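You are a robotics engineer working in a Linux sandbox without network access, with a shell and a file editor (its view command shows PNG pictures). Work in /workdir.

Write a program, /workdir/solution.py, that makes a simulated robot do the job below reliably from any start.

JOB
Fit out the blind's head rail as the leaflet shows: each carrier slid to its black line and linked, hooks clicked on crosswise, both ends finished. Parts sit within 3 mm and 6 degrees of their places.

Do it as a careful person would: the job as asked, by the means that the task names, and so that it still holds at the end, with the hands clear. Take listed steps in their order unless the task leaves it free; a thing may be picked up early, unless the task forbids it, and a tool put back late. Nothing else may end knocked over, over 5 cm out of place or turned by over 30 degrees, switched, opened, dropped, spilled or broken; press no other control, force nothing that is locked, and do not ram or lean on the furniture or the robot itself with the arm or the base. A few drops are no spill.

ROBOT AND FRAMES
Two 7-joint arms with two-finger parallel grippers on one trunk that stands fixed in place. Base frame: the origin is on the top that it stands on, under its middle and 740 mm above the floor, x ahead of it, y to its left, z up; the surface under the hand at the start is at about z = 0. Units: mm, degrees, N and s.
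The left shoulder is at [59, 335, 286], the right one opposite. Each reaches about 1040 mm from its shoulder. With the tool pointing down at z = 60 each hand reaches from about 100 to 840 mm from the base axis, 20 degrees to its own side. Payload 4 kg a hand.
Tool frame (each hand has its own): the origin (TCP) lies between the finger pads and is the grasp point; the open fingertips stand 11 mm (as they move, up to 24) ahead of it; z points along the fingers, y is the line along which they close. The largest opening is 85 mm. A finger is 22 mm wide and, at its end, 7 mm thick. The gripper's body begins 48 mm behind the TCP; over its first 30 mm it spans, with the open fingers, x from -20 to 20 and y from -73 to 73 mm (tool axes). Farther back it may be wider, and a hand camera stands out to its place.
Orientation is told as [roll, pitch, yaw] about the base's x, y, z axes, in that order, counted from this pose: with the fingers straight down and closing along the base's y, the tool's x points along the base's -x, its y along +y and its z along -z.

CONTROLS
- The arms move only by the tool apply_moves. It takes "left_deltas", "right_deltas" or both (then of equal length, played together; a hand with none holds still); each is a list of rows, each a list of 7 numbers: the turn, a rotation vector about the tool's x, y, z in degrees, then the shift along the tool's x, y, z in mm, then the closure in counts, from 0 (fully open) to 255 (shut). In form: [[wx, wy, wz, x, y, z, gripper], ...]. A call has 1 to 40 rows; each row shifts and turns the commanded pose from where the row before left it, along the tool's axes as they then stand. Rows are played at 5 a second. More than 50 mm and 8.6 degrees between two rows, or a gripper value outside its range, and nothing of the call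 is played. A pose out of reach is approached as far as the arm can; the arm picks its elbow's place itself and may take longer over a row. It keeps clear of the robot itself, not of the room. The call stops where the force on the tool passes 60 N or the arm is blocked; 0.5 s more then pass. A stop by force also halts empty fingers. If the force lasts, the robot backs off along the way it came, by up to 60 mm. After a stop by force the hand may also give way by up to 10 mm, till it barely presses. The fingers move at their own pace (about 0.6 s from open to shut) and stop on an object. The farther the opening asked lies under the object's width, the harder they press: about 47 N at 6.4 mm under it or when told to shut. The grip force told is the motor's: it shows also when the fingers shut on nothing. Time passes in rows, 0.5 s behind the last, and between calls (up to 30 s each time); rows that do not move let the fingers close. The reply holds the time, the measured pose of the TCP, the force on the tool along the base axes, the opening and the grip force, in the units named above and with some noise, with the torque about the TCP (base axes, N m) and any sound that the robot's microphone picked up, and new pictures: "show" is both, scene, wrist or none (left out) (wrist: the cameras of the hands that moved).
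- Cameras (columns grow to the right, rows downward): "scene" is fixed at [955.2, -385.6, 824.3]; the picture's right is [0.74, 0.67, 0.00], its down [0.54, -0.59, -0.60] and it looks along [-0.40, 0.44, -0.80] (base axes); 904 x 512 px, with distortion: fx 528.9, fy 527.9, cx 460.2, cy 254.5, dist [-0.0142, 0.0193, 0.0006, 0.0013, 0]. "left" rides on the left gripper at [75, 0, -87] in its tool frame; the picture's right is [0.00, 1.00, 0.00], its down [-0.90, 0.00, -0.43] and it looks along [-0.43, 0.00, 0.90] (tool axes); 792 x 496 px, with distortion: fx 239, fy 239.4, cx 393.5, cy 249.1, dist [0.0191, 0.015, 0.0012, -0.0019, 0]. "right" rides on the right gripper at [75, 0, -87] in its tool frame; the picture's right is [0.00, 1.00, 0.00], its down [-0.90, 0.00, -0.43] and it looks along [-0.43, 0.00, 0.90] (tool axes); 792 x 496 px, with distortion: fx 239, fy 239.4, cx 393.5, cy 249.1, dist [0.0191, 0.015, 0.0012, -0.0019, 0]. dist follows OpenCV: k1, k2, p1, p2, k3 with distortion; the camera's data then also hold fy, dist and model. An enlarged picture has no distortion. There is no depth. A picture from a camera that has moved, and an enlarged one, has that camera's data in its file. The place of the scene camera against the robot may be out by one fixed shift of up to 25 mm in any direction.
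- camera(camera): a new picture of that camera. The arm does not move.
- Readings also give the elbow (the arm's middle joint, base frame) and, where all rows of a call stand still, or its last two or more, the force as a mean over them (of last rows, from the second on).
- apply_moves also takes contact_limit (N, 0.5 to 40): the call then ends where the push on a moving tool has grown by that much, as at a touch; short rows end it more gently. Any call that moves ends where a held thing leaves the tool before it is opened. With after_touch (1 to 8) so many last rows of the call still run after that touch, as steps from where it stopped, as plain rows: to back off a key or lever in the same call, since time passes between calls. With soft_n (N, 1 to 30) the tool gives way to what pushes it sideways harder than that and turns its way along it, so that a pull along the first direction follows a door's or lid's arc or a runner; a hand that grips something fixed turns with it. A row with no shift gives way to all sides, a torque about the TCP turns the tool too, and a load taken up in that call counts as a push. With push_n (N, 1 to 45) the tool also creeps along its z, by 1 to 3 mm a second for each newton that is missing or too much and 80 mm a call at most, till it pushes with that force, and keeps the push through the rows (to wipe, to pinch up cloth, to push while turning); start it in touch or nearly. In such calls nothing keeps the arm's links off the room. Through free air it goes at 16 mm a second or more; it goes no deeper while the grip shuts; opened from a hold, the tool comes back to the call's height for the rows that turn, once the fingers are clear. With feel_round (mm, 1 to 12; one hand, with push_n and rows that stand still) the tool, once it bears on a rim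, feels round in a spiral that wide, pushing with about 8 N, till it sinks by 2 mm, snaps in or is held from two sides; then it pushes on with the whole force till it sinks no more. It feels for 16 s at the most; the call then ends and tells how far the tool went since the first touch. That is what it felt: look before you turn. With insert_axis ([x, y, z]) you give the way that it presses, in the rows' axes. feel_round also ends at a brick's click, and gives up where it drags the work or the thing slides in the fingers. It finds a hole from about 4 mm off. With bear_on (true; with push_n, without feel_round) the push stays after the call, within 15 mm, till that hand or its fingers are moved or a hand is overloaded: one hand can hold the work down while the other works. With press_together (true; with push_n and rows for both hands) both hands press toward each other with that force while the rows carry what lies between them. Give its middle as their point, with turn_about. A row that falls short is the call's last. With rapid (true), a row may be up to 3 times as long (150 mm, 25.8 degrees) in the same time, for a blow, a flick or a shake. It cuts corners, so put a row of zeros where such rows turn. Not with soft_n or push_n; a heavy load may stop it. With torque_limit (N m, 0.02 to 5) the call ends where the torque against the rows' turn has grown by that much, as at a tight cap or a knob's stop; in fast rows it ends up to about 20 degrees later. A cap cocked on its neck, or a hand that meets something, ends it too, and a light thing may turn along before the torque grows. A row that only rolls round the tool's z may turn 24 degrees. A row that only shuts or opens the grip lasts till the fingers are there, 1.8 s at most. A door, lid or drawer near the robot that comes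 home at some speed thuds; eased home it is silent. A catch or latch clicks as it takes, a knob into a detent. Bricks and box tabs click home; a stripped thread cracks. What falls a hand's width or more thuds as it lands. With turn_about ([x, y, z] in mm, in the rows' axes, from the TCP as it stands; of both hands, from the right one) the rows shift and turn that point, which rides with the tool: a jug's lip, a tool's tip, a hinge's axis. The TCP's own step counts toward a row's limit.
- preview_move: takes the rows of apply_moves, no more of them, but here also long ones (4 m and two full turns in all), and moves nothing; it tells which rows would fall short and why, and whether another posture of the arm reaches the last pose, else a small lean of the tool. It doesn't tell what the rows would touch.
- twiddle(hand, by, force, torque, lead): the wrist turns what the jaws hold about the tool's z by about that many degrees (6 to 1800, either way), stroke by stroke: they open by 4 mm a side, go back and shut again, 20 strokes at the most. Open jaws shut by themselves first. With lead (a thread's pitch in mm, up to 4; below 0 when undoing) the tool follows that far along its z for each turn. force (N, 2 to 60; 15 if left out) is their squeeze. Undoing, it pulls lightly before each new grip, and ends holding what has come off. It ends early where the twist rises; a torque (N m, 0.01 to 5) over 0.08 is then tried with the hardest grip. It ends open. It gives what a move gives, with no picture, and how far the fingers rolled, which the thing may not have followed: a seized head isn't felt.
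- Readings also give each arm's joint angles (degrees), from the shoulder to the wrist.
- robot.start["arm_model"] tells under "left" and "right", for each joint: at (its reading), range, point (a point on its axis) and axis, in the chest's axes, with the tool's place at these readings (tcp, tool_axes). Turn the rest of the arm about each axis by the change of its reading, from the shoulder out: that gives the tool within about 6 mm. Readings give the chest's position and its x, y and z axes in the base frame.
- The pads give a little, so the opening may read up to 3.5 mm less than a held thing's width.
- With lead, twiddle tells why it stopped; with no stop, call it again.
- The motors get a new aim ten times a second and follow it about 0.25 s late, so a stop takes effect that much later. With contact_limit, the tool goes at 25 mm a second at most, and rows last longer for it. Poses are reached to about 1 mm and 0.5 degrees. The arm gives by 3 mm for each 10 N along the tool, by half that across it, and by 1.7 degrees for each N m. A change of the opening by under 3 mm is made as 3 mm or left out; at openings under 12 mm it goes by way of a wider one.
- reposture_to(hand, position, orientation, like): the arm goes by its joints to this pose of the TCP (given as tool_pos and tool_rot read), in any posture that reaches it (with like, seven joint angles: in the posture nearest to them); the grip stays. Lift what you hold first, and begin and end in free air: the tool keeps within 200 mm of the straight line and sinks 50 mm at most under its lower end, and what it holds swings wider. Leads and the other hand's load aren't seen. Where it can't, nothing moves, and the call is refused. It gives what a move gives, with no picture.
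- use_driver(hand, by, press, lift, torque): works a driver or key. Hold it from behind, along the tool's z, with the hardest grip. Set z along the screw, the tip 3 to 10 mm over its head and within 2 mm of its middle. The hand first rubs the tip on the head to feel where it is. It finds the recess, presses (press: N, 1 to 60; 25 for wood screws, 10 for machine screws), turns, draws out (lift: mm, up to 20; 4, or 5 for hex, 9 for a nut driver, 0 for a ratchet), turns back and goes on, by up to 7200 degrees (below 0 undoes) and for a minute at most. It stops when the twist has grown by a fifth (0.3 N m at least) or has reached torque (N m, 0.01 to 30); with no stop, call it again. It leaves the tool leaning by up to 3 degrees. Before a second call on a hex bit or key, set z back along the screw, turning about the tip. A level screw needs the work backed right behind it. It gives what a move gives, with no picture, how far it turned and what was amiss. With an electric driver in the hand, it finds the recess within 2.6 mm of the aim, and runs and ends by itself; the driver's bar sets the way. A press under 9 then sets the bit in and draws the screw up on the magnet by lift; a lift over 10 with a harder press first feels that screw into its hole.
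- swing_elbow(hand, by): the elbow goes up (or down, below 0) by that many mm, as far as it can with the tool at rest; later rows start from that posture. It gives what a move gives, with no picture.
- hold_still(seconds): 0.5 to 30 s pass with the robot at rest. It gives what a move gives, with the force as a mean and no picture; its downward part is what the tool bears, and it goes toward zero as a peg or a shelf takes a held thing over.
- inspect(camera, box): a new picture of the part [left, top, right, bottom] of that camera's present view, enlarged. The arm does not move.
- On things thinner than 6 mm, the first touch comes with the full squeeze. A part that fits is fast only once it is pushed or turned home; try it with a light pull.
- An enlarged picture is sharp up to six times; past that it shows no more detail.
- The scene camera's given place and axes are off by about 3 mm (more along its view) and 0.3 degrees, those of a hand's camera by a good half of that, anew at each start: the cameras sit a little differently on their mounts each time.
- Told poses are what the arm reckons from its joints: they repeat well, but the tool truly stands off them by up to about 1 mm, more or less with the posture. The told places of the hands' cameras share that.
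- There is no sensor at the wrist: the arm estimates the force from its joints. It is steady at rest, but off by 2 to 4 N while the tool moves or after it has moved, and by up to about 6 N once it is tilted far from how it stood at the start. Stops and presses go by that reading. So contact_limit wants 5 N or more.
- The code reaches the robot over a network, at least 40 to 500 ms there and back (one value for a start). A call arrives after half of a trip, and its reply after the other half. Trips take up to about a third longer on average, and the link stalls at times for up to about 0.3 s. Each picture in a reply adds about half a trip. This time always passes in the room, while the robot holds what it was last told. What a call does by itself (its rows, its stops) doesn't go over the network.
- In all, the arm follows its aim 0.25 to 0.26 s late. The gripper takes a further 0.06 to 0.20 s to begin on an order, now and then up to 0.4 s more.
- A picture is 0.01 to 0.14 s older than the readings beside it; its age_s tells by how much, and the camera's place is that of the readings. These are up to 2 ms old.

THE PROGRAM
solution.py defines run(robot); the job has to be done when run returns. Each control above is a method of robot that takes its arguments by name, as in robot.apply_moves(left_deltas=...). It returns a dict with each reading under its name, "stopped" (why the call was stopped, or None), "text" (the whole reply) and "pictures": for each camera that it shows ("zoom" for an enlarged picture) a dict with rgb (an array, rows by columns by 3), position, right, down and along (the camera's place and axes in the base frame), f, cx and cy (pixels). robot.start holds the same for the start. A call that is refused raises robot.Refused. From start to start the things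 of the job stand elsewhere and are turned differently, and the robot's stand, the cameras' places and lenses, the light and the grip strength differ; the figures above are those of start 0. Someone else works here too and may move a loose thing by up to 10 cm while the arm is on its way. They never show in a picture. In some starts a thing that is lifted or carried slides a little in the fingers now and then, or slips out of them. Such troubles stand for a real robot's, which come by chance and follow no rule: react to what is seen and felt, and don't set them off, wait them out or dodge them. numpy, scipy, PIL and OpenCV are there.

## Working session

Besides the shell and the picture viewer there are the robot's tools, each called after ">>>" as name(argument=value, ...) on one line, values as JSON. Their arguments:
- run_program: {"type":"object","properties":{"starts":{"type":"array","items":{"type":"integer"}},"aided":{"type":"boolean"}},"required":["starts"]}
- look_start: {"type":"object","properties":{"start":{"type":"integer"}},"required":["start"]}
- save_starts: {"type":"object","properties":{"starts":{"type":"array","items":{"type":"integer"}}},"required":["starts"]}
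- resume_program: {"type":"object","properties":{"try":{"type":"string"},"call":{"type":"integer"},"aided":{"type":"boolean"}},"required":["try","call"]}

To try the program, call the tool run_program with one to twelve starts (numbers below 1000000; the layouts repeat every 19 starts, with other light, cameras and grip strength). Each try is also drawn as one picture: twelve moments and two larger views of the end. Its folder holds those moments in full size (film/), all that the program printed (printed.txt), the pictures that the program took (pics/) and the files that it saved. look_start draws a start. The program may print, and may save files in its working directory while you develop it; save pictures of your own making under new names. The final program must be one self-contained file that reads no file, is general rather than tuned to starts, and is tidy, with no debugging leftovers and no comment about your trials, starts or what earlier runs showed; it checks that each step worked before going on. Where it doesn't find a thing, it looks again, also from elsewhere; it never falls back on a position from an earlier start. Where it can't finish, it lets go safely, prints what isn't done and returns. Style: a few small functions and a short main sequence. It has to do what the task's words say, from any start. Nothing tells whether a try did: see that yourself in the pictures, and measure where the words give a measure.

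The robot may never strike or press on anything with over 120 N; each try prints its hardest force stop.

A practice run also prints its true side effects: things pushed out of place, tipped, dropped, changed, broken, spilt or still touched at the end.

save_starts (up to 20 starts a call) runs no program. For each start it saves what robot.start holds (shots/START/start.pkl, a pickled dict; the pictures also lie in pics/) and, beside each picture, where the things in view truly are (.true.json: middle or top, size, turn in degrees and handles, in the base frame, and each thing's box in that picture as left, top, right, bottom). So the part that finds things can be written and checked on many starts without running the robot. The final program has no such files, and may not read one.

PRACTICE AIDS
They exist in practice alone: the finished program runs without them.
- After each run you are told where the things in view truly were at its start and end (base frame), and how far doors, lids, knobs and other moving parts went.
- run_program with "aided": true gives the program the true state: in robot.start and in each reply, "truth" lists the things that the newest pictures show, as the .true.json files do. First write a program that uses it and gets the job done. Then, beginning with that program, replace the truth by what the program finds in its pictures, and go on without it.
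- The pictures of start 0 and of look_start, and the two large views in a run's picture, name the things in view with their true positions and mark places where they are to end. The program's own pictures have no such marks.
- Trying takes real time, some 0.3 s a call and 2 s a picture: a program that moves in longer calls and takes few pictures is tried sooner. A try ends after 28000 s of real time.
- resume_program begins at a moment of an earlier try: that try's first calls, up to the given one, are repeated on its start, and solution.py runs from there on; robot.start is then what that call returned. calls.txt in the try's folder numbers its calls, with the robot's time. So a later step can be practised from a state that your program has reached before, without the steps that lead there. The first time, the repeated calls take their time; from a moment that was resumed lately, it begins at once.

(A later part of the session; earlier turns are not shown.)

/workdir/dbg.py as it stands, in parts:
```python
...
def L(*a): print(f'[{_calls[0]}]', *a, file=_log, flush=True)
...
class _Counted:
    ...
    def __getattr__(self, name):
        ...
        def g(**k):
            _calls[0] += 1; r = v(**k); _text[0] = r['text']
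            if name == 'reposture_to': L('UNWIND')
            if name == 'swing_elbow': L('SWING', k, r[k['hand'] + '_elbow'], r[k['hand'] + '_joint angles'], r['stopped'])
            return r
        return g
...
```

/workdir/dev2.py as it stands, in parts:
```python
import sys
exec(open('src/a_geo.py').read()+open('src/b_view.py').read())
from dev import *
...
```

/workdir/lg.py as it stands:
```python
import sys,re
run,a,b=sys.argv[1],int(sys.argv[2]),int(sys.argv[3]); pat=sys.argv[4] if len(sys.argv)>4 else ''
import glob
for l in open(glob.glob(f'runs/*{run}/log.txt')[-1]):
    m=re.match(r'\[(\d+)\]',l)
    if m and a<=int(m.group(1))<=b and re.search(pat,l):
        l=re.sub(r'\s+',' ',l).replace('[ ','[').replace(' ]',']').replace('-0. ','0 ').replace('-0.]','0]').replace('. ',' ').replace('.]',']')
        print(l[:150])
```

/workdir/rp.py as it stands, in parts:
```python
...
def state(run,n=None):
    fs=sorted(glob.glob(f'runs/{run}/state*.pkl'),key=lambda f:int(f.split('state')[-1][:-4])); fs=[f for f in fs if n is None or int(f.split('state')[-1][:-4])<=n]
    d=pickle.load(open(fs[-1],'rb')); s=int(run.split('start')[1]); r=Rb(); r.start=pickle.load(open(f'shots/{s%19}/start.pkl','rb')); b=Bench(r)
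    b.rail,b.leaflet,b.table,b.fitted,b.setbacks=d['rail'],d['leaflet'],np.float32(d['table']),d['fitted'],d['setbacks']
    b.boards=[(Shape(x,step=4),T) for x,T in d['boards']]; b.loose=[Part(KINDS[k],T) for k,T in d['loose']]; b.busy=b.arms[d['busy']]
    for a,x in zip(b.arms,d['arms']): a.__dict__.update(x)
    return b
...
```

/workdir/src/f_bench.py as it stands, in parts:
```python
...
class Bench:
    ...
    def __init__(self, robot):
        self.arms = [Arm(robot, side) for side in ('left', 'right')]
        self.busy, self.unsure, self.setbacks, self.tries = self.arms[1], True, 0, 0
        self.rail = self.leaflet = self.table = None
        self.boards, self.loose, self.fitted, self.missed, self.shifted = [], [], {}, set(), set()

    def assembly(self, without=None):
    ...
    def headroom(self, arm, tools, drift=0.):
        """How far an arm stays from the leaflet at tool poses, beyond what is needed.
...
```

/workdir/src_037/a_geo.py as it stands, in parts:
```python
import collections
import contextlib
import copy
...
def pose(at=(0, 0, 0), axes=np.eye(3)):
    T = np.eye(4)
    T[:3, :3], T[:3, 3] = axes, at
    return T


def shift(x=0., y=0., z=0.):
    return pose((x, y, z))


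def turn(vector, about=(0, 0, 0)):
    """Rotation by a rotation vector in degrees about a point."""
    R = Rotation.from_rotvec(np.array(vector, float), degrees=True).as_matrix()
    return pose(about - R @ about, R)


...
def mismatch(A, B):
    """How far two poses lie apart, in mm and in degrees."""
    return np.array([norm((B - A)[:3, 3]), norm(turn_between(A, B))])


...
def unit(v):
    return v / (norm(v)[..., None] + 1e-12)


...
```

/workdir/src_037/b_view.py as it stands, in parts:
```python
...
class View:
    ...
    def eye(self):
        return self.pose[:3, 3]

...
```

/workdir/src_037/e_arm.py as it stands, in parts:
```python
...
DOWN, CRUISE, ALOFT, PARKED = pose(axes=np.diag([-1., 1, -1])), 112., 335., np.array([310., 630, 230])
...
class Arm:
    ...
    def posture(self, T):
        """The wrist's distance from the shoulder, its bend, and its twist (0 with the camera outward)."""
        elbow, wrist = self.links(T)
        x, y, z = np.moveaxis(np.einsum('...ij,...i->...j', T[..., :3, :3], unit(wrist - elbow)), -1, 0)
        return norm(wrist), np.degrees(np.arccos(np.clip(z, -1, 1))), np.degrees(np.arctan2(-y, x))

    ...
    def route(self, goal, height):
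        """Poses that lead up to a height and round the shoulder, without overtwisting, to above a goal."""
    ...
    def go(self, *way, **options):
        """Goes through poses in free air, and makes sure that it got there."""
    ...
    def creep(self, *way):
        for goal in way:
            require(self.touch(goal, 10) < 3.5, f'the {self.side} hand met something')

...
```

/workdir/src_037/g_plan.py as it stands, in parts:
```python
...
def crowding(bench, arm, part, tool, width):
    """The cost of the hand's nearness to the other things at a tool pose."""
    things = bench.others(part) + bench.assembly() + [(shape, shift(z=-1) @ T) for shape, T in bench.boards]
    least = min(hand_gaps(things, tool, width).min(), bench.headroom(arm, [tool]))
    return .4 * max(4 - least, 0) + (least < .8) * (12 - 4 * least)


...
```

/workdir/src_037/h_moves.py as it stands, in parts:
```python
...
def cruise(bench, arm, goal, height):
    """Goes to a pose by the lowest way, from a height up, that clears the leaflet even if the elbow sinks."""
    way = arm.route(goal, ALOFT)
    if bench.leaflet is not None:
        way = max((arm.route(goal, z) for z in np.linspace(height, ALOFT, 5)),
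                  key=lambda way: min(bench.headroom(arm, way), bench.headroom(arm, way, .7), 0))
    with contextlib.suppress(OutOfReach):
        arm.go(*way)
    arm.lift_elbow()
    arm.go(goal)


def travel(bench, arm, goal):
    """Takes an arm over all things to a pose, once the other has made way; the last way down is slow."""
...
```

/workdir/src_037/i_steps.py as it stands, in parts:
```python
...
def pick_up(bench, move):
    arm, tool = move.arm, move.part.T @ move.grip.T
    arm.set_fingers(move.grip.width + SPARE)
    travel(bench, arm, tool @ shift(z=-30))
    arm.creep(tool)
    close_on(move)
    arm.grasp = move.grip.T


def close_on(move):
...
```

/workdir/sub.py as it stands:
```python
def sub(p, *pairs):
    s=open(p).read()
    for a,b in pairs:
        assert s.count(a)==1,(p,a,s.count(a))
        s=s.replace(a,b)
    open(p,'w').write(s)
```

View /workdir/runs/037_start178/film/08_1265s.png

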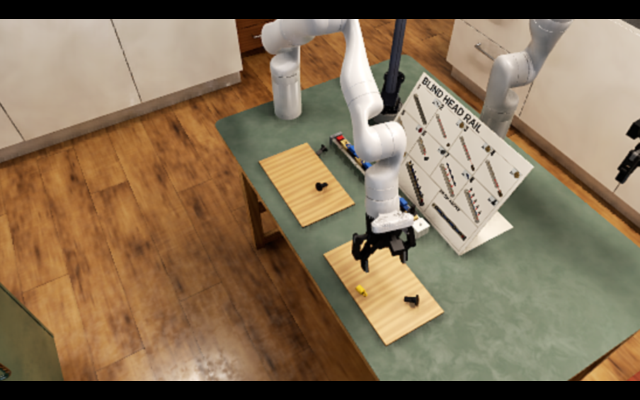

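```bash
cd /workdir; grep -a -h SWING runs/037_start188/log.txt | sed -E 's/\.[0-9]+//g' | cut -c1-230; grep -a -h SWING runs/037*/log.txt | grep -v 'None$' | wc -l; grep -a -B1 -A1 UNWIND runs/037_start188/log.txt | grep -a -E ' [lr] \[' | sed 's/  */ /g' | awk '{print}' | grep -a -v -E ' (33[3-6]|2(29|30|31))\.?[0-9]? ?\] e' | cut -c1-150 | head
```

```text
[810] SWING {'hand': 'left', 'by': 127} [427, 261, 481] [11, 62, -9, 77, -56, 73, 136] None
[870] SWING {'hand': 'right', 'by': 121} [194, -675, 487] [-67, 62, -66, 68, -0, 117, 105] None
[931] SWING {'hand': 'left', 'by': 125} [453, 249, 414] [12, 73, -51, 82, 75, -7, -2] None
[937] SWING {'hand': 'left', 'by': 94} [371, 240, 553] [17, 50, -15, 78, -38, 60, -65] None
[1022] SWING {'hand': 'left', 'by': 115} [366, 134, 496] [33, 60, -9, 83, 69, -36, -25] None
[1172] SWING {'hand': 'left', 'by': 107} [426, 338, 492] [-0, 60, 0, 87, -72, 83, 148] None
0
[874] r [509.6 -20.3 288. ] e [-0.4 -0.1 0.8] 0.1 F [-1. -0.1 -1.2] w 12.0 p [512 61 76] 
[1099] l [310. 629.8 227.7] e [ 0. -0.2 -2.3] 0.5 F [ 1.6 -1.1 -1.3] w 85.1 p [460 61 1] 
```

```bash
cd /workdir; python3 lg.py 037_start188 866 879 | grep -v -E 'neigh|lines|fit' | cut -c1-150; echo; python3 lg.py 037_start188 924 938 | grep -v -E 'neigh|lines|fit' | cut -c1-150; grep -a -E '\] fingers|  fingers' runs/037_start188/log.txt | awk '{gsub(/[][]/," "); if (($3>5 && ($4-$3>2 || $3-$4>2))) print}' | head -5; grep -a -c . runs/037_start188/printed.txt
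```

```text
[866] r [381.8 -485.7 34.9] e [-0.4 0 0] 0.1 F [-0.5 1.1 0.7] w 21.6 p [621 104 -156] J[-52 77 -24 64 -3 102 142] elbow [307.9, -656.1, 381.9] 
[867] r [368.9 -462.2 23.4] e [0.2 -0.3 0.8] 0.2 F [-0.3 -1 1.3] w 21.2 p [599 99 -157] J[-52 76 -24 71 -3 96 142] elbow [306.1, -656.1, 387.1] 
[868] fingers 0 12.0 [-0.6 -0.5 1.7] 
[869] r [369.6 -464.2 314] e [-140.4 -444 -21] 173.9 F [-1.7 0.2 0.6] w 12.0 p [604 126 -146] J[-69 67 -75 68 3 118 99] elbow [191.0, -691.2, 458.1] r
[870] SWING {'hand': 'right', 'by': 121.55024916078207} [194.0, -675.0, 487.0] [-67.4, 62.3, -66.7, 68.5, -0.8, 117.4, 105.4] None 
[871] r [495.9 -69 162.2] e [-14.1 -48.8 18.2] 19.1 F [0.1 0 1] w 12.0 p [472 55 78] J[-14 110 -142 101 91 104 175] elbow [439.1, -445.0, 143.0] right
[872] r [494.9 -69.1 335.5] e [-1 -0.1 0.5] 0.1 F [-0.9 -0.3 -0.2] w 12.0 p [539 74 101] J[-16 86 -140 86 73 100 172] elbow [457.9, -462.0, 322.2] 
[873] UNWIND 
[874] r [509.6 -20.3 288] e [-0.4 -0.1 0.8] 0.1 F [-1 -0.1 -1.2] w 12.0 p [512 61 76] 
[875] r [509.6 -19.7 144.4] e [-0.4 0.5 0.4] 0.1 F [-0.5 -0.4 -2] w 12.0 p [468 50 52] 
[876] r [510.1 -18.7 62.6] e [0.1 1.5 -0.1] 0.1 F [-1.5 -0.8 -0.3] w 12.0 p [462 46 38] 
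[877] r [510.4 -19 41.3] e [0.4 1.2 1] 0.2 F [-0.4 1.3 2.5] w 12.0 p [463 45 35] 
[878] fingers 21.0 21.2 [-0.5 -0.4 0.2] 
[879] r [510.4 -41.2 61.8] e [0.4 0.2 0.3] 0.2 F [-1.6 0.8 -1] w 21.2 p [458 47 37] 
[879] plan hook [510 0 24.5] left cost 0.8 w 6.2 tilt 0 -> FINAL 0 crowd 0.0 0.5s 

[925] l [450.5 -310.1 112.2] e [0 -0.2 0.2] 0.4 F [0.6 -0.3 -2] w 16.1 p [657 49 1] 
[926] l [450.6 -310 112.2] e [0.1 -0.1 0.2] 0.3 F [0.8 0 -2.2] w 16.1 p [657 49 1] 
[927] l [450.9 -310.4 105.4] e [0.4 -0.5 0.4] 0.5 F [-0.1 -0.7 -2.3] w 16.1 p [656 48 1] 
[928] seen hook 0.68 [530.1 -339.8 15.4] was [530.2 -338 16.6] tilt 109 low 6.4 
[928] plan hook [530.1 -339.8 15.4] left cost 7.2 w 12 tilt 64 -> [450 -120 0] 45 crowd 1.1 1.2s 
[929] fingers 21.0 20.7 [-0.2 -0.5 -2.4] 
[930] l [523.2 -291.2 112.4] e [-0.5 0 0.4] 0.1 F [-2.1 -1.4 -1.7] w 20.7 p [552 42 151] J[9 79 -62 82 -38 -2 119] elbow [467.0, 271.8, 374.0] 
[931] SWING {'hand': 'left', 'by': 125.0936216437442} [453.0, 249.2, 414.1] [12.8, 73.0, -51.9, 82.5, 75.1, -7.4, -2.0] None 
[932] l [523.5 -291.1 111.7] e [-0.2 0.1 -0.3] 0.1 F [-2.1 -2.1 -1.6] w 20.7 p [552 42 150] J[13 73 -52 82 75 -7 -2] elbow [453.0, 249.2, 414.1] 
[933] l [523.5 -290.7 42.2] e [-0.2 0.5 0] 0.1 F [-2.5 -1.2 -0.6] w 20.7 p [561 45 158] J[16 78 -44 80 70 -15 3] elbow [456.0, 224.0, 379.9] 
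[934] l [526.8 -318 29.7] e [-0.2 0 0.5] 0.1 F [-3.1 -0.9 -0.4] w 20.7 p [584 43 155] J[18 81 -46 75 74 -13 0] elbow [456.0, 205.0, 356.1] 
[935] fingers 0 12.4 [-3.5 -1.1 0.3] 
[936] l [460.8 -102.6 143.9] e [0.7 -0.1 -0.1] 0.3 F [-3.1 -2 -1.9] w 12.4 p [570 66 -58] J[-2 66 -61 78 10 53 -99] elbow [440.1, 353.1, 464.9] 
[937] SWING {'hand': 'left', 'by': 94.84299973829832} [371.9, 240.1, 553.1] [17.1, 50.8, -15.6, 78.7, -38.3, 60.5, -65.1] None 
[938] l [460.5 -102.6 143.8] e [0.4 -0.1 -0.2] 0.4 F [-3.6 -1.1 -1.4] w 12.4 p [570 66 -58] 
4
```

```bash
cd /workdir; grep -a -H 'out of reach' runs/03[57]*/log.txt | sed -E 's/  */ /g; s/\.[0-9]//g; s/F \[[^]]*\]//; s/J\[.*elbow \[[^]]*\]//' | cut -c6-170 | head -20; python3 - <<'E'
from sub import sub
sub('src/h_moves.py',('''    way = arm.route(goal, ALOFT)
    if bench.leaflet is not None:
        way = max((arm.route(goal, z) for z in np.linspace(height, ALOFT, 5)),
                  key=lambda way: min(bench.headroom(arm, way), bench.headroom(arm, way, .7), 0))
    with contextlib.suppress(OutOfReach):
        arm.go(*way)
''','''    def merit(z):
        way = arm.route(goal, z)
        overbent = max(arm.posture(np.array(way))[1].max() - 114, 0)
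        return min(bench.headroom(arm, way), bench.headroom(arm, way, .7), 0) - 10 * overbent - z / 20

    arm.go(*arm.route(goal, ALOFT if bench.leaflet is None else max(np.linspace(height, ALOFT, 5), key=merit)))
'''))
sub('src/g_plan.py',('''    """The cost of the hand's nearness to the other things at a tool pose."""''','''    """The cost of the hand's nearness to the other things at a tool pose, and of past failures there."""'''),
('''    return .4 * max(4 - least, 0) + (least < .8) * (12 - 4 * least)''','''    failures = sum(all(mismatch(tool, T) < (12, 10)) for T in bench.failed_grips)
    return .4 * max(4 - least, 0) + (least < .8) * (12 - 4 * least) + 4 * failures'''))
sub('src/f_bench.py',("""        self.boards, self.loose, self.fitted, self.missed, self.shifted = [], [], {}, set(), set()
""","""        self.boards, self.loose, self.failed_grips = [], [], []
        self.fitted, self.missed, self.shifted = {}, set(), set()
"""))
sub('src/i_steps.py',("""    travel(bench, arm, tool @ shift(z=-30))
    arm.creep(tool)
    close_on(move)
""","""    bench.failed_grips.append(tool)
    travel(bench, arm, tool @ shift(z=-30))
    arm.creep(tool)
    close_on(move)
    bench.failed_grips.pop()
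"""))
sub('dbg.py',("            if name == 'reposture_to': L('UNWIND')\n","            if name == 'reposture_to': L('UNWIND')\n            if r.get('stopped') and 'changed by' not in r['stopped']: L('HALT', name, r['stopped'][:150])\n"))
E
```

```text
037_start188/log.txt:[869] r [ 369 -464 314. ] e [-140 -444. -21. ] 173  w 12 p [ 604 126 -146]  right hand out of reach, approached as far as the arm can: row 7 (ro
037_start188/log.txt:[871] r [495 -69. 162] e [-14 -48 18] 19  w 12 p [472 55 78]  right hand out of reach, approached as far as the arm can: row 19 (row 19: joint 7
037_start196/log.txt:[616] r [ 489 -100 238] e [-49 62 -96] 119  w 13 p [691 121 22] right hand out of reach, approached as far as the arm can: row 5 (row 5: joint 6
```

```bash
cd /workdir; python3 - <<'E'
from sub import sub
sub('src/a_geo.py',("import collections\n",'''"""Fits out a blind's head rail in the leaflet's order: carriers, end stop, end plug, links, hooks, wand eye.

All things are found by fitting their edges to enlarged pictures from the hand cameras. A part that lies badly is
set down and taken anew till it can be fitted. Poses are 4 x 4 matrices; units are mm, degrees and N."""
import collections
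'''))
E
cat > t23.py <<'E'
from rp import *
b=state('037_start188',850); arm=b.arms[1]; out=[]
arm.go=lambda *w,**k: out.append((len(w),round(w[-1][2,3]),round(max(arm.posture(np.array(w))[1])))); arm.lift_elbow=lambda: 0
def tool(at,z,twist):
    z=unit(np.array(z,float)); x=unit(np.cross(Y,z)); T=pose(at,np.c_[x,np.cross(z,x),z]); return T@turn((twist-arm.posture(T)[2])*Z)
arm.aim=tool((369,-462,23),(-13,23.5,-12),-157); arm.joints=[-52,76,-24,71,-3,96,142]; print(arm.posture(arm.aim))
cruise(b,arm,tool((510,-20,144),(0,22,-21),52),144); print(out)
b=state('035_start181',430); arm=b.arms[0]; out=[]
arm.go=lambda *w,**k: out.append((len(w),round(w[-1][2,3]),round(max(arm.posture(np.array(w))[1])))); arm.lift_elbow=lambda: 0
arm.aim=tool((462,-231,29),(15,0,-26),87); arm.joints=[0,0,0,0,0,0,87]
cruise(b,arm,tool((578,140,144),(.43,.76,-.5),-136),144); print(out)
E
python3 t23.py; ./build.sh dbg.py; rm -f log.txt; awk 'length>120' src/*.py
```

```text
(np.float64(598.9180546331548), np.float64(98.8311070731446), np.float64(-157.00000000000003))
[(10, 192, 112), (1, 144, 50)]
[(11, 239, 88), (1, 144, 81)]
1520 solution.py
```

>>> run_program(starts=[195,197,199,201,202,203,204,205,206,207,208])

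```text
start 195: the program ran to its end; ended at 2491 s after 1011 calls; force stops 0; side effects: none; picture: runs/038_start195/film.png
truly, at the start (base frame, mm): blind head rail middle [370.0, -20.0, 22.0], turned 90.0 degrees; slat carrier middle [635.0, 275.0, 28.0], turned 81.0 degrees; slat carrier middle [508.0, 188.0, 33.0], turned -78.0 degrees; slat carrier middle [452.0, 227.0, 33.0], turned 23.0 degrees; slat carrier middle [482.0, 310.0, 33.0], turned -136.0 degrees; slat carrier middle [576.0, 13.0, 30.0], turned 68.0 degrees; red end stop middle [638.0, 77.0, 7.0], turned -170.0 degrees; grey end plug middle [572.0, 215.0, 24.0], turned 90.0 degrees; blue spacer link middle [555.0, -302.0, 15.0], turned 95.0 degrees; blue spacer link middle [361.0, -319.0, 7.0], turned -175.0 degrees; blue spacer link middle [562.0, -191.0, 15.0], turned -115.0 degrees; blue spacer link middle [565.0, -110.0, 15.0], turned -148.0 degrees; black slat hook middle [498.0, -338.0, 25.0], turned 91.0 degrees; black slat hook middle [508.0, -236.0, 16.0], turned -6.0 degrees; black slat hook middle [410.0, -223.0, 9.0], turned 98.0 degrees; black slat hook middle [442.0, -188.0, 8.0], turned -17.0 degrees
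truly, at the end (base frame, mm): blind head rail middle [369.0, -24.0, 22.0], turned 90.0 degrees; slat carrier middle [368.0, 139.0, 28.0], turned -90.0 degrees; slat carrier middle [370.0, -23.0, 28.0], turned 90.0 degrees; slat carrier middle [370.0, -104.0, 28.0], turned -90.0 degrees; slat carrier middle [369.0, 58.0, 28.0], turned 90.0 degrees; slat carrier middle [370.0, -185.0, 28.0], turned -90.0 degrees; red end stop middle [369.0, 172.0, 21.0], turned -90.0 degrees; grey end plug middle [368.0, 191.0, 16.0], turned 90.0 degrees; blue spacer link middle [369.0, 99.0, 46.0], turned -90.0 degrees; blue spacer link middle [369.0, 17.0, 46.0], turned -90.0 degrees; blue spacer link middle [370.0, -62.0, 46.0], turned -90.0 degrees; blue spacer link middle [370.0, -144.0, 46.0], turned -91.0 degrees; black slat hook middle [370.0, -185.0, 60.0], turned 90.0 degrees; black slat hook middle [370.0, -104.0, 60.0], turned 90.0 degrees; black slat hook middle [368.0, 139.0, 60.0], turned -90.0 degrees; black slat hook middle [369.0, 58.0, 60.0], turned 90.0 degrees
The head rail is fitted out.

start 197: the program ran to its end; ended at 2770 s after 1084 calls; force stops 0; side effects: none; picture: runs/038_start197/film.png
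truly, at the start (base frame, mm): blind head rail middle [316.0, 24.0, 22.0], turned -134.0 degrees; slat carrier middle [567.0, 48.0, 33.0], turned -110.0 degrees; slat carrier middle [721.0, 209.0, 33.0], turned 150.0 degrees; slat carrier middle [580.0, 222.0, 25.0], turned 73.0 degrees; slat carrier middle [546.0, 168.0, 25.0], turned 114.0 degrees; slat carrier middle [577.0, -70.0, 29.0], turned -175.0 degrees; red end stop middle [634.0, 28.0, 26.0], turned -137.0 degrees; grey end plug middle [765.0, 97.0, 21.0], turned -81.0 degrees; blue spacer link middle [342.0, -216.0, 15.0], turned -26.0 degrees; blue spacer link middle [286.0, -287.0, 15.0], turned 113.0 degrees; blue spacer link middle [407.0, -185.0, 15.0], turned 135.0 degrees; blue spacer link middle [343.0, -332.0, 12.0], turned -153.0 degrees; black slat hook middle [245.0, -223.0, 25.0], turned 45.0 degrees; black slat hook middle [226.0, -169.0, 9.0], turned 28.0 degrees; black slat hook middle [258.0, -139.0, 12.0], turned 150.0 degrees; black slat hook middle [370.0, -124.0, 16.0], turned 147.0 degrees
truly, at the end (base frame, mm): blind head rail middle [316.0, 24.0, 22.0], turned -133.0 degrees; slat carrier middle [315.0, 23.0, 28.0], turned 47.0 degrees; slat carrier middle [203.0, -95.0, 28.0], turned -133.0 degrees; slat carrier middle [258.0, -37.0, 28.0], turned 47.0 degrees; slat carrier middle [427.0, 142.0, 28.0], turned -133.0 degrees; slat carrier middle [372.0, 82.0, 28.0], turned -133.0 degrees; red end stop middle [182.0, -118.0, 21.0], turned -134.0 degrees; grey end plug middle [168.0, -132.0, 16.0], turned -134.0 degrees; blue spacer link middle [343.0, 53.0, 46.0], turned -134.0 degrees; blue spacer link middle [231.0, -65.0, 46.0], turned 47.0 degrees; blue spacer link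 middle [287.0, -6.0, 46.0], turned 47.0 degrees; blue spacer link middle [399.0, 112.0, 46.0], turned -134.0 degrees; black slat hook middle [427.0, 142.0, 60.0], turned 47.0 degrees; black slat hook middle [203.0, -95.0, 60.0], turned 47.0 degrees; black slat hook middle [258.0, -37.0, 60.0], turned 47.0 degrees; black slat hook middle [315.0, 23.0, 60.0], turned 47.0 degrees
Part 7 (end plug): the part is not upright.
Part 7 (end plug): the lines on the rail do not show.
Part 7 (end plug): the lines on the rail do not show.
Part 7 (end plug): the lines on the rail do not show.
Not done or not sure: end plug (part 7)

start 199: the program ran to its end; ended at 3130 s after 1221 calls; force stops 0; side effects: none; picture: runs/038_start199/film.png
truly, at the start (base frame, mm): blind head rail middle [365.0, -83.0, 22.0], turned -91.0 degrees; slat carrier middle [434.0, 34.0, 30.0], turned -42.0 degrees; slat carrier middle [509.0, 257.0, 33.0], turned -97.0 degrees; slat carrier middle [488.0, 160.0, 33.0], turned 90.0 degrees; slat carrier middle [425.0, 228.0, 29.0], turned 47.0 degrees; slat carrier middle [585.0, 3.0, 33.0], turned 1.0 degrees; red end stop middle [641.0, 107.0, 7.0], turned 18.0 degrees; grey end plug middle [613.0, 198.0, 24.0], turned -157.0 degrees; blue spacer link middle [423.0, -315.0, 7.0], turned -71.0 degrees; blue spacer link middle [538.0, -230.0, 15.0], turned 122.0 degrees; blue spacer link middle [557.0, -349.0, 15.0], turned 51.0 degrees; blue spacer link middle [606.0, -193.0, 15.0], turned -54.0 degrees; black slat hook middle [436.0, -383.0, 12.0], turned 8.0 degrees; black slat hook middle [484.0, -357.0, 16.0], turned 79.0 degrees; black slat hook middle [478.0, -260.0, 25.0], turned 90.0 degrees; black slat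 hook middle [516.0, -62.0, 8.0], turned 36.0 degrees
truly, at the end (base frame, mm): blind head rail middle [368.0, -78.0, 22.0], turned -91.0 degrees; slat carrier middle [369.0, 1.0, 28.0], turned -91.0 degrees; slat carrier middle [367.0, -241.0, 28.0], turned 89.0 degrees; slat carrier middle [368.0, -79.0, 28.0], turned -91.0 degrees; slat carrier middle [367.0, -161.0, 28.0], turned 90.0 degrees; slat carrier middle [369.0, 83.0, 28.0], turned 89.0 degrees; red end stop middle [366.0, -274.0, 21.0], turned -91.0 degrees; grey end plug middle [365.0, -293.0, 16.0], turned -91.0 degrees; blue spacer link middle [367.0, -120.0, 46.0], turned 89.0 degrees; blue spacer link middle [368.0, -39.0, 46.0], turned -91.0 degrees; blue spacer link middle [367.0, -201.0, 46.0], turned 90.0 degrees; blue spacer link middle [369.0, 41.0, 46.0], turned 90.0 degrees; black slat hook middle [369.0, 1.0, 60.0], turned -91.0 degrees; black slat hook middle [367.0, -241.0, 60.0], turned -91.0 degrees; black slat hook middle [369.0, 83.0, 60.0], turned 90.0 degrees; black slat hook middle [367.0, -161.0, 60.0], turned 89.0 degrees
Part 3 (carrier): the carrier did not come between the fingers.
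The head rail is fitted out.

start 201: the program ran to its end; ended at 2637 s after 1085 calls; force stops 0; side effects: none; picture: runs/038_start201/film.png
truly, at the start (base frame, mm): blind head rail middle [419.0, -54.0, 22.0], turned -90.0 degrees; slat carrier middle [681.0, 96.0, 29.0], turned -178.0 degrees; slat carrier middle [536.0, 258.0, 33.0], turned 36.0 degrees; slat carrier middle [459.0, 357.0, 25.0], turned -140.0 degrees; slat carrier middle [417.0, 262.0, 25.0], turned -67.0 degrees; slat carrier middle [591.0, 64.0, 30.0], turned -137.0 degrees; red end stop middle [665.0, 248.0, 26.0], turned -77.0 degrees; grey end plug middle [638.0, 156.0, 24.0], turned 180.0 degrees; blue spacer link middle [588.0, -247.0, 15.0], turned -90.0 degrees; blue spacer link middle [615.0, -190.0, 15.0], turned 180.0 degrees; blue spacer link middle [615.0, -130.0, 15.0], turned 180.0 degrees; blue spacer link middle [638.0, -36.0, 15.0], turned -154.0 degrees; black slat hook middle [508.0, -270.0, 16.0], turned 129.0 degrees; black slat hook middle [476.0, -223.0, 8.0], turned -20.0 degrees; black slat hook middle [521.0, -223.0, 16.0], turned -148.0 degrees; black slat hook middle [532.0, -33.0, 16.0], turned 65.0 degrees
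truly, at the end (base frame, mm): blind head rail middle [419.0, -52.0, 22.0], turned -90.0 degrees; slat carrier middle [419.0, -216.0, 28.0], turned -90.0 degrees; slat carrier middle [419.0, 27.0, 28.0], turned 90.0 degrees; slat carrier middle [419.0, -135.0, 28.0], turned -90.0 degrees; slat carrier middle [419.0, -53.0, 28.0], turned 90.0 degrees; slat carrier middle [419.0, 109.0, 28.0], turned -90.0 degrees; red end stop middle [419.0, -248.0, 21.0], turned 90.0 degrees; grey end plug middle [419.0, -267.0, 16.0], turned -90.0 degrees; blue spacer link middle [419.0, -13.0, 46.0], turned -90.0 degrees; blue spacer link middle [419.0, 68.0, 46.0], turned -90.0 degrees; blue spacer link middle [420.0, -94.0, 46.0], turned -90.0 degrees; blue spacer link middle [419.0, -177.0, 46.0], turned 90.0 degrees; black slat hook middle [419.0, -135.0, 60.0], turned -90.0 degrees; black slat hook middle [419.0, 27.0, 60.0], turned 90.0 degrees; black slat hook middle [419.0, -53.0, 60.0], turned 90.0 degrees; black slat hook middle [419.0, -216.0, 60.0], turned 90.0 degrees
The head rail is fitted out.

start 202: the program ran to its end; ended at 2387 s after 965 calls; force stops 0; side effects: none; picture: runs/038_start202/film.png
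truly, at the start (base frame, mm): blind head rail middle [367.0, -9.0, 22.0], turned 88.0 degrees; slat carrier middle [471.0, 69.0, 33.0], turned 35.0 degrees; slat carrier middle [537.0, 120.0, 33.0], turned -1.0 degrees; slat carrier middle [475.0, 211.0, 33.0], turned 23.0 degrees; slat carrier middle [404.0, 275.0, 25.0], turned 128.0 degrees; slat carrier middle [590.0, 30.0, 33.0], turned 114.0 degrees; red end stop middle [532.0, 26.0, 26.0], turned 118.0 degrees; grey end plug middle [544.0, 350.0, 12.0], turned 96.0 degrees; blue spacer link middle [458.0, -210.0, 15.0], turned 145.0 degrees; blue spacer link middle [550.0, -223.0, 15.0], turned -177.0 degrees; blue spacer link middle [565.0, -180.0, 15.0], turned 180.0 degrees; blue spacer link middle [579.0, -128.0, 15.0], turned 153.0 degrees; black slat hook middle [544.0, -312.0, 16.0], turned 2.0 degrees; black slat hook middle [554.0, -366.0, 12.0], turned -92.0 degrees; black slat hook middle [436.0, -349.0, 8.0], turned -79.0 degrees; black slat hook middle [439.0, -62.0, 8.0], turned 65.0 degrees
truly, at the end (base frame, mm): blind head rail middle [368.0, -11.0, 22.0], turned 88.0 degrees; slat carrier middle [371.0, 72.0, 28.0], turned 88.0 degrees; slat carrier middle [365.0, -90.0, 28.0], turned -92.0 degrees; slat carrier middle [374.0, 153.0, 28.0], turned -92.0 degrees; slat carrier middle [362.0, -170.0, 28.0], turned 88.0 degrees; slat carrier middle [368.0, -9.0, 28.0], turned 88.0 degrees; red end stop middle [376.0, 185.0, 21.0], turned 88.0 degrees; grey end plug middle [376.0, 204.0, 16.0], turned 88.0 degrees; blue spacer link middle [373.0, 113.0, 46.0], turned -92.0 degrees; blue spacer link middle [367.0, -49.0, 46.0], turned -92.0 degrees; blue spacer link middle [363.0, -131.0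, 46.0], turned -92.0 degrees; blue spacer link middle [369.0, 32.0, 46.0], turned -92.0 degrees; black slat hook middle [362.0, -170.0, 60.0], turned -93.0 degrees; black slat hook middle [365.0, -90.0, 60.0], turned -92.0 degrees; black slat hook middle [368.0, -9.0, 60.0], turned -92.0 degrees; black slat hook middle [371.0, 72.0, 60.0], turned 88.0 degrees
Part 4 (carrier): the carrier did not come between the fingers.
The head rail is fitted out.

start 203: the program ran to its end; ended at 2981 s after 1159 calls; force stops 0; side effects: none; picture: runs/038_start203/film.png
truly, at the start (base frame, mm): blind head rail middle [420.0, 30.0, 22.0], turned 90.0 degrees; slat carrier middle [568.0, 109.0, 33.0], turned -94.0 degrees; slat carrier middle [453.0, 324.0, 25.0], turned 170.0 degrees; slat carrier middle [567.0, 177.0, 33.0], turned 70.0 degrees; slat carrier middle [570.0, 316.0, 33.0], turned -11.0 degrees; slat carrier middle [678.0, 119.0, 30.0], turned -32.0 degrees; red end stop middle [625.0, 173.0, 26.0], turned 12.0 degrees; grey end plug middle [664.0, 375.0, 22.0], turned 174.0 degrees; blue spacer link middle [521.0, -195.0, 15.0], turned -175.0 degrees; blue spacer link middle [615.0, -190.0, 15.0], turned -180.0 degrees; blue spacer link middle [604.0, -119.0, 15.0], turned -164.0 degrees; blue spacer link middle [615.0, -70.0, 15.0], turned -180.0 degrees; black slat hook middle [538.0, -296.0, 16.0], turned 160.0 degrees; black slat hook middle [395.0, -291.0, 8.0], turned -53.0 degrees; black slat hook middle [426.0, -216.0, 8.0], turned 138.0 degrees; black slat hook middle [457.0, -86.0, 8.0], turned 146.0 degrees
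truly, at the end (base frame, mm): blind head rail middle [421.0, 28.0, 22.0], turned 90.0 degrees; slat carrier middle [421.0, 112.0, 28.0], turned -90.0 degrees; slat carrier middle [419.0, -131.0, 28.0], turned 90.0 degrees; slat carrier middle [421.0, -51.0, 28.0], turned -90.0 degrees; slat carrier middle [421.0, 30.0, 28.0], turned -90.0 degrees; slat carrier middle [421.0, 191.0, 28.0], turned -90.0 degrees; red end stop middle [421.0, 224.0, 21.0], turned -90.0 degrees; grey end plug middle [421.0, 243.0, 16.0], turned 90.0 degrees; blue spacer link middle [420.0, -91.0, 46.0], turned -90.0 degrees; blue spacer link middle [421.0, 150.0, 46.0], turned -91.0 degrees; blue spacer link middle [421.0, 70.0, 46.0], turned -91.0 degrees; blue spacer link middle [420.0, -11.0, 46.0], turned -90.0 degrees; black slat hook middle [421.0, -51.0, 60.0], turned -90.0 degrees; black slat hook middle [419.0, -131.0, 60.0], turned -90.0 degrees; black slat hook middle [421.0, 191.0, 60.0], turned -90.0 degrees; black slat hook middle [421.0, 112.0, 60.0], turned 90.0 degrees
Part 2 (carrier): the carrier did not come between the fingers.
Part 17 (wand eye): the left hand lost its part.
Part 17 (wand eye): the left hand lost its part.
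Part 17 (wand eye): the left hand lost its part.
The head rail is fitted out.

start 204: the program ran to its end; ended at 2444 s after 1103 calls; force stops 0; side effects: none; picture: runs/038_start204/film.png
truly, at the start (base frame, mm): blind head rail middle [423.0, 14.0, 22.0], turned 90.0 degrees; slat carrier middle [555.0, 114.0, 33.0], turned 0.0 degrees; slat carrier middle [511.0, 336.0, 33.0], turned 158.0 degrees; slat carrier middle [558.0, 177.0, 33.0], turned -151.0 degrees; slat carrier middle [577.0, 329.0, 33.0], turned -127.0 degrees; slat carrier middle [683.0, 133.0, 29.0], turned 166.0 degrees; red end stop middle [619.0, 47.0, 7.0], turned 97.0 degrees; grey end plug middle [677.0, 69.0, 19.0], turned 56.0 degrees; blue spacer link middle [606.0, -224.0, 15.0], turned -145.0 degrees; blue spacer link middle [472.0, -292.0, 11.0], turned -128.0 degrees; blue spacer link middle [607.0, -99.0, 15.0], turned 173.0 degrees; blue spacer link middle [603.0, -37.0, 15.0], turned -42.0 degrees; black slat hook middle [481.0, -180.0, 9.0], turned -133.0 degrees; black slat hook middle [603.0, -316.0, 13.0], turned -76.0 degrees; black slat hook middle [594.0, -150.0, 16.0], turned -26.0 degrees; black slat hook middle [478.0, -90.0, 12.0], turned 165.0 degrees
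truly, at the end (base frame, mm): blind head rail middle [424.0, 10.0, 22.0], turned 89.0 degrees; slat carrier middle [422.0, -150.0, 28.0], turned -91.0 degrees; slat carrier middle [424.0, 94.0, 28.0], turned 89.0 degrees; slat carrier middle [423.0, -69.0, 28.0], turned 89.0 degrees; slat carrier middle [424.0, 13.0, 28.0], turned 89.0 degrees; slat carrier middle [426.0, 174.0, 28.0], turned 89.0 degrees; red end stop middle [426.0, 206.0, 21.0], turned -91.0 degrees; grey end plug middle [426.0, 225.0, 16.0], turned 89.0 degrees; blue spacer link middle [424.0, -27.0, 46.0], turned -91.0 degrees; blue spacer link middle [425.0, 132.0, 46.0], turned -92.0 degrees; blue spacer link middle [424.0, 52.0, 46.0], turned -91.0 degrees; blue spacer link middle [422.0, -109.0, 46.0], turned -91.0 degrees; black slat hook middle [426.0, 174.0, 60.0], turned 90.0 degrees; black slat hook middle [424.0, 13.0, 60.0], turned -91.0 degrees; black slat hook middle [422.0, -150.0, 60.0], turned 89.0 degrees; black slat hook middle [424.0, 94.0, 60.0], turned -90.0 degrees
Part 16 (hook): the hook did not come between the fingers.
The head rail is fitted out.

start 205: the program did not end by itself; ended at 66 s after 35 calls; force stops 0; side effects: none; picture: runs/038_start205/film.png
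truly, at the start (base frame, mm): blind head rail middle [364.0, -68.0, 22.0], turned 88.0 degrees; slat carrier middle [450.0, 27.0, 33.0], turned 92.0 degrees; slat carrier middle [394.0, 210.0, 25.0], turned -18.0 degrees; slat carrier middle [565.0, 249.0, 33.0], turned 148.0 degrees; slat carrier middle [489.0, 259.0, 33.0], turned 158.0 degrees; slat carrier middle [603.0, 31.0, 33.0], turned -7.0 degrees; red end stop middle [579.0, -43.0, 7.0], turned 31.0 degrees; grey end plug middle [627.0, 160.0, 21.0], turned -51.0 degrees; blue spacer link middle [487.0, -253.0, 15.0], turned 83.0 degrees; blue spacer link middle [356.0, -325.0, 7.0], turned -20.0 degrees; blue spacer link middle [565.0, -230.0, 15.0], turned 180.0 degrees; blue spacer link middle [612.0, -185.0, 15.0], turned 24.0 degrees; black slat hook middle [403.0, -270.0, 8.0], turned -166.0 degrees; black slat hook middle [455.0, -392.0, 15.0], turned 75.0 degrees; black slat hook middle [347.0, -403.0, 8.0], turned -169.0 degrees; black slat hook middle [447.0, -55.0, 8.0], turned 120.0 degrees
truly, at the end (base frame, mm): blind head rail middle [364.0, -68.0, 22.0], turned 88.0 degrees; slat carrier middle [450.0, 27.0, 33.0], turned 92.0 degrees; slat carrier middle [394.0, 210.0, 25.0], turned -18.0 degrees; slat carrier middle [565.0, 249.0, 33.0], turned 148.0 degrees; slat carrier middle [489.0, 259.0, 33.0], turned 158.0 degrees; slat carrier middle [603.0, 31.0, 33.0], turned -7.0 degrees; red end stop middle [579.0, -43.0, 7.0], turned 31.0 degrees; grey end plug middle [627.0, 160.0, 21.0], turned -51.0 degrees; blue spacer link middle [487.0, -253.0, 15.0], turned 83.0 degrees; blue spacer link middle [356.0, -325.0, 7.0], turned -20.0 degrees; blue spacer link middle [565.0,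 -230.0, 15.0], turned 180.0 degrees; blue spacer link middle [612.0, -185.0, 15.0], turned 24.0 degrees; black slat hook middle [403.0, -270.0, 8.0], turned -166.0 degrees; black slat hook middle [455.0, -392.0, 15.0], turned 75.0 degrees; black slat hook middle [347.0, -403.0, 8.0], turned -169.0 degrees; black slat hook middle [447.0, -55.0, 8.0], turned 120.0 degrees

start 206: the program ran to its end; ended at 2654 s after 1091 calls; force stops 1, the hardest at 60 N; side effects: none; picture: runs/038_start206/film.png
truly, at the start (base frame, mm): blind head rail middle [419.0, -62.0, 22.0], turned 90.0 degrees; slat carrier middle [584.0, -40.0, 29.0], turned 125.0 degrees; slat carrier middle [496.0, 45.0, 33.0], turned -68.0 degrees; slat carrier middle [576.0, 165.0, 33.0], turned -128.0 degrees; slat carrier middle [473.0, 239.0, 28.0], turned 179.0 degrees; slat carrier middle [679.0, 24.0, 30.0], turned 149.0 degrees; red end stop middle [661.0, 119.0, 26.0], turned 108.0 degrees; grey end plug middle [656.0, 180.0, 24.0], turned 163.0 degrees; blue spacer link middle [615.0, -350.0, 15.0], turned 180.0 degrees; blue spacer link middle [615.0, -290.0, 15.0], turned 180.0 degrees; blue spacer link middle [615.0, -230.0, 15.0], turned 180.0 degrees; blue spacer link middle [645.0, -106.0, 13.0], turned 148.0 degrees; black slat hook middle [408.0, -306.0, 9.0], turned 22.0 degrees; black slat hook middle [471.0, -402.0, 8.0], turned -65.0 degrees; black slat hook middle [503.0, -317.0, 16.0], turned -72.0 degrees; black slat hook middle [541.0, -229.0, 16.0], turned -2.0 degrees
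truly, at the end (base frame, mm): blind head rail middle [419.0, -64.0, 22.0], turned 90.0 degrees; slat carrier middle [419.0, 19.0, 28.0], turned 90.0 degrees; slat carrier middle [418.0, -223.0, 28.0], turned 89.0 degrees; slat carrier middle [418.0, -63.0, 28.0], turned 90.0 degrees; slat carrier middle [418.0, -143.0, 28.0], turned 89.0 degrees; slat carrier middle [420.0, 100.0, 28.0], turned 90.0 degrees; red end stop middle [420.0, 132.0, 21.0], turned 90.0 degrees; grey end plug middle [419.0, 151.0, 16.0], turned 90.0 degrees; blue spacer link middle [419.0, -102.0, 46.0], turned -90.0 degrees; blue spacer link middle [419.0, 60.0, 46.0], turned -91.0 degrees; blue spacer link middle [419.0, -22.0, 46.0], turned -91.0 degrees; blue spacer link middle [418.0, -183.0, 46.0], turned 90.0 degrees; black slat hook middle [420.0, 100.0, 60.0], turned -90.0 degrees; black slat hook middle [418.0, -143.0, 60.0], turned 89.0 degrees; black slat hook middle [418.0, -223.0, 60.0], turned 89.0 degrees; black slat hook middle [418.0, -63.0, 60.0], turned -90.0 degrees
Part 14 (hook): the right hand lost its part.
Part 16 (hook): the right hand lost its part.
Part 16 (hook): the right hand lost its part.
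Part 16 (hook): the right hand lost its part.
Part 7 (end plug): the lines on the rail do not show.
The head rail is fitted out.

start 207: the program ran to its end; ended at 2780 s after 1197 calls; force stops 0; side effects: none; picture: runs/038_start207/film.png
truly, at the start (base frame, mm): blind head rail middle [367.0, -133.0, 22.0], turned 90.0 degrees; slat carrier middle [488.0, -30.0, 33.0], turned 90.0 degrees; slat carrier middle [434.0, 29.0, 30.0], turned 12.0 degrees; slat carrier middle [550.0, 116.0, 33.0], turned 146.0 degrees; slat carrier middle [509.0, 26.0, 33.0], turned 158.0 degrees; slat carrier middle [634.0, -74.0, 28.0], turned 4.0 degrees; red end stop middle [536.0, -49.0, 26.0], turned 34.0 degrees; grey end plug middle [637.0, 140.0, 12.0], turned 45.0 degrees; blue spacer link middle [557.0, -386.0, 15.0], turned -46.0 degrees; blue spacer link middle [562.0, -322.0, 15.0], turned 5.0 degrees; blue spacer link middle [565.0, -280.0, 15.0], turned 180.0 degrees; blue spacer link middle [583.0, -217.0, 15.0], turned 79.0 degrees; black slat hook middle [357.0, -444.0, 8.0], turned -68.0 degrees; black slat hook middle [426.0, -309.0, 8.0], turned 90.0 degrees; black slat hook middle [449.0, -440.0, 15.0], turned -176.0 degrees; black slat hook middle [487.0, -224.0, 16.0], turned -7.0 degrees
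truly, at the end (base frame, mm): blind head rail middle [366.0, -138.0, 22.0], turned 90.0 degrees; slat carrier middle [367.0, -298.0, 28.0], turned -90.0 degrees; slat carrier middle [365.0, -55.0, 28.0], turned -90.0 degrees; slat carrier middle [367.0, -217.0, 28.0], turned 90.0 degrees; slat carrier middle [366.0, -135.0, 28.0], turned 90.0 degrees; slat carrier middle [365.0, 26.0, 28.0], turned -90.0 degrees; red end stop middle [365.0, 58.0, 21.0], turned -90.0 degrees; grey end plug middle [364.0, 77.0, 16.0], turned 90.0 degrees; blue spacer link middle [366.0, -95.0, 46.0], turned 90.0 degrees; blue spacer link middle [367.0, -177.0, 46.0], turned 91.0 degrees; blue spacer link middle [367.0, -258.0, 46.0], turned 92.0 degrees; blue spacer link middle [365.0, -15.0, 46.0], turned 89.0 degrees; black slat hook middle [367.0, -298.0, 60.0], turned -90.0 degrees; black slat hook middle [365.0, 26.0, 60.0], turned 90.0 degrees; black slat hook middle [365.0, -55.0, 60.0], turned 90.0 degrees; black slat hook middle [367.0, -217.0, 60.0], turned 90.0 degrees
Part 7 (end plug): the end plug did not come between the fingers.
Part 7 (end plug): the lines on the rail do not show.
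The head rail is fitted out.

start 208: the program ran to its end; ended at 3096 s after 1178 calls; force stops 0; side effects: none; picture: runs/038_start208/film.png
truly, at the start (base frame, mm): blind head rail middle [362.0, -25.0, 22.0], turned 92.0 degrees; slat carrier middle [616.0, 19.0, 25.0], turned 62.0 degrees; slat carrier middle [478.0, 168.0, 33.0], turned -104.0 degrees; slat carrier middle [402.0, 310.0, 25.0], turned 99.0 degrees; slat carrier middle [499.0, 268.0, 33.0], turned 82.0 degrees; slat carrier middle [613.0, 107.0, 28.0], turned 3.0 degrees; red end stop middle [579.0, 272.0, 26.0], turned -78.0 degrees; grey end plug middle [571.0, 232.0, 24.0], turned -73.0 degrees; blue spacer link middle [550.0, -344.0, 15.0], turned 158.0 degrees; blue spacer link middle [484.0, -333.0, 15.0], turned -114.0 degrees; blue spacer link middle [543.0, -275.0, 15.0], turned 178.0 degrees; blue spacer link middle [536.0, -99.0, 15.0], turned -92.0 degrees; black slat hook middle [379.0, -324.0, 9.0], turned -81.0 degrees; black slat hook middle [404.0, -192.0, 8.0], turned 160.0 degrees; black slat hook middle [417.0, -323.0, 9.0], turned -166.0 degrees; black slat hook middle [410.0, -124.0, 9.0], turned -78.0 degrees
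truly, at the end (base frame, mm): blind head rail middle [360.0, -30.0, 22.0], turned 92.0 degrees; slat carrier middle [363.0, -109.0, 28.0], turned -89.0 degrees; slat carrier middle [365.0, -190.0, 28.0], turned 92.0 degrees; slat carrier middle [359.0, -27.0, 28.0], turned -88.0 degrees; slat carrier middle [358.0, 53.0, 28.0], turned -89.0 degrees; slat carrier middle [355.0, 134.0, 28.0], turned -88.0 degrees; red end stop middle [354.0, 166.0, 21.0], turned -88.0 degrees; grey end plug middle [353.0, 185.0, 16.0], turned 92.0 degrees; blue spacer link middle [364.0, -149.0, 46.0], turned -88.0 degrees; blue spacer link middle [357.0, 93.0, 46.0], turned -88.0 degrees; blue spacer link middle [361.0, -68.0, 46.0], turned -88.0 degrees; blue spacer link middle [358.0, 13.0, 46.0], turned -89.0 degrees; black slat hook middle [363.0, -109.0, 60.0], turned -89.0 degrees; black slat hook middle [359.0, -27.0, 60.0], turned -88.0 degrees; black slat hook middle [358.0, 53.0, 60.0], turned -89.0 degrees; black slat hook middle [355.0, 134.0, 60.0], turned 92.0 degrees
Part 17 (wand eye): the left hand lost its part.
The head rail is fitted out.
```

```bash
cd /workdir; ls runs/038_start205 | head -30 | tr '\n' ' '; tail -n 5 runs/038_start205/log.txt | sed 's/  */ /g' | cut -c1-260; cat runs/038_start205/printed.txt | tail -5; tail -n 3 runs/038_start205/calls.txt; ls -l --time-style=full-iso runs/038_start205/log.txt runs/038_start206/log.txt | cut -c25-; grep -a -H -E 'HALT|out of reach' runs/038*/log.txt | sed 's/  */ /g' | cut -c15-200; grep -a -H 'TROUBLE.*lines' runs/038*/log.txt | cut -c15-80
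```

```text
calls.txt film film.png log.txt pics poses.txt printed.txt solution.py state0.pkl [29] r [ 304.7 -219.6 335.3] e [-0.3 0.4 0.3] 0.2 F [-0.2 0.7 0.1] w 85.1 p [450 79 23] 
[30] r [ 304.8 -219.5 335.3] e [-0.2 0.5 0.3] 0.2 F [-0.2 0.8 0.1] w 85.1 p [450 79 23] 
[31] fingers 85.2 85.1 [-0.2 0.7 0. ]
[34] r [ 304.8 -219.5 335.3] e [-0.1 0.4 0.2] 0.2 F [-0.3 0.7 0.1] w 85.1 p [450 79 23] 
[35] UNWIND
33 61.4 s inspect
34 62.4 s apply_moves
35 65.5 s reposture_to
   2332 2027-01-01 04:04:23.151020830 +0000 runs/038_start205/log.txt
 114415 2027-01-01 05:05:42.807155318 +0000 runs/038_start206/log.txt
203/log.txt:[919] HALT apply_moves stopped in row 4 (left hand): the held thing left the tool; the commanded pose is now the measured one
203/log.txt:[961] HALT apply_moves stopped in row 17 (left hand): the held thing left the tool; the commanded pose is now the measured one
203/log.txt:[1022] HALT apply_moves stopped in row 20 (left hand): the held thing left the tool; the commanded pose is now the measured one
205/log.txt:[1] r [ 321.4 -614.2 334.6] e [11.4 15.8 -0.4] 7.6 F [-0.3 0.5 0.8] w 85.1 p [529 80 10] J[-176 -33 -88 88 -33 92 29] elbow [295.0, -300.1, 634.1] right hand out of reach, ap
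206/log.txt:[594] HALT apply_moves stopped in row 13 (right hand): the held thing left the tool; the commanded pose is now the measured one
206/log.txt:[749] HALT apply_moves stopped in row 4 (right hand): the held thing left the tool; the commanded pose is now the measured one
206/log.txt:[790] HALT apply_moves stopped in row 1 (right hand): the force on the tool passed its limit at 60 N (the readings are from after the stop); the commanded pose is now the me
206/log.txt:[833] HALT apply_moves stopped in row 3 (right hand): the held thing left the tool; the commanded pose is now the measured one
208/log.txt:[899] HALT apply_moves stopped in row 11 (left hand): the held thing left the tool; the commanded pose is now the measured one
197/log.txt:[939] TROUBLE true_up the lines on the rail do not sho
197/log.txt:[972] TROUBLE true_up the lines on the rail do not sho
197/log.txt:[1005] TROUBLE true_up the lines on the rail do not sh
206/log.txt:[1003] TROUBLE true_up the lines on the rail do not sh
207/log.txt:[1109] TROUBLE true_up the lines on the rail do not sh
```

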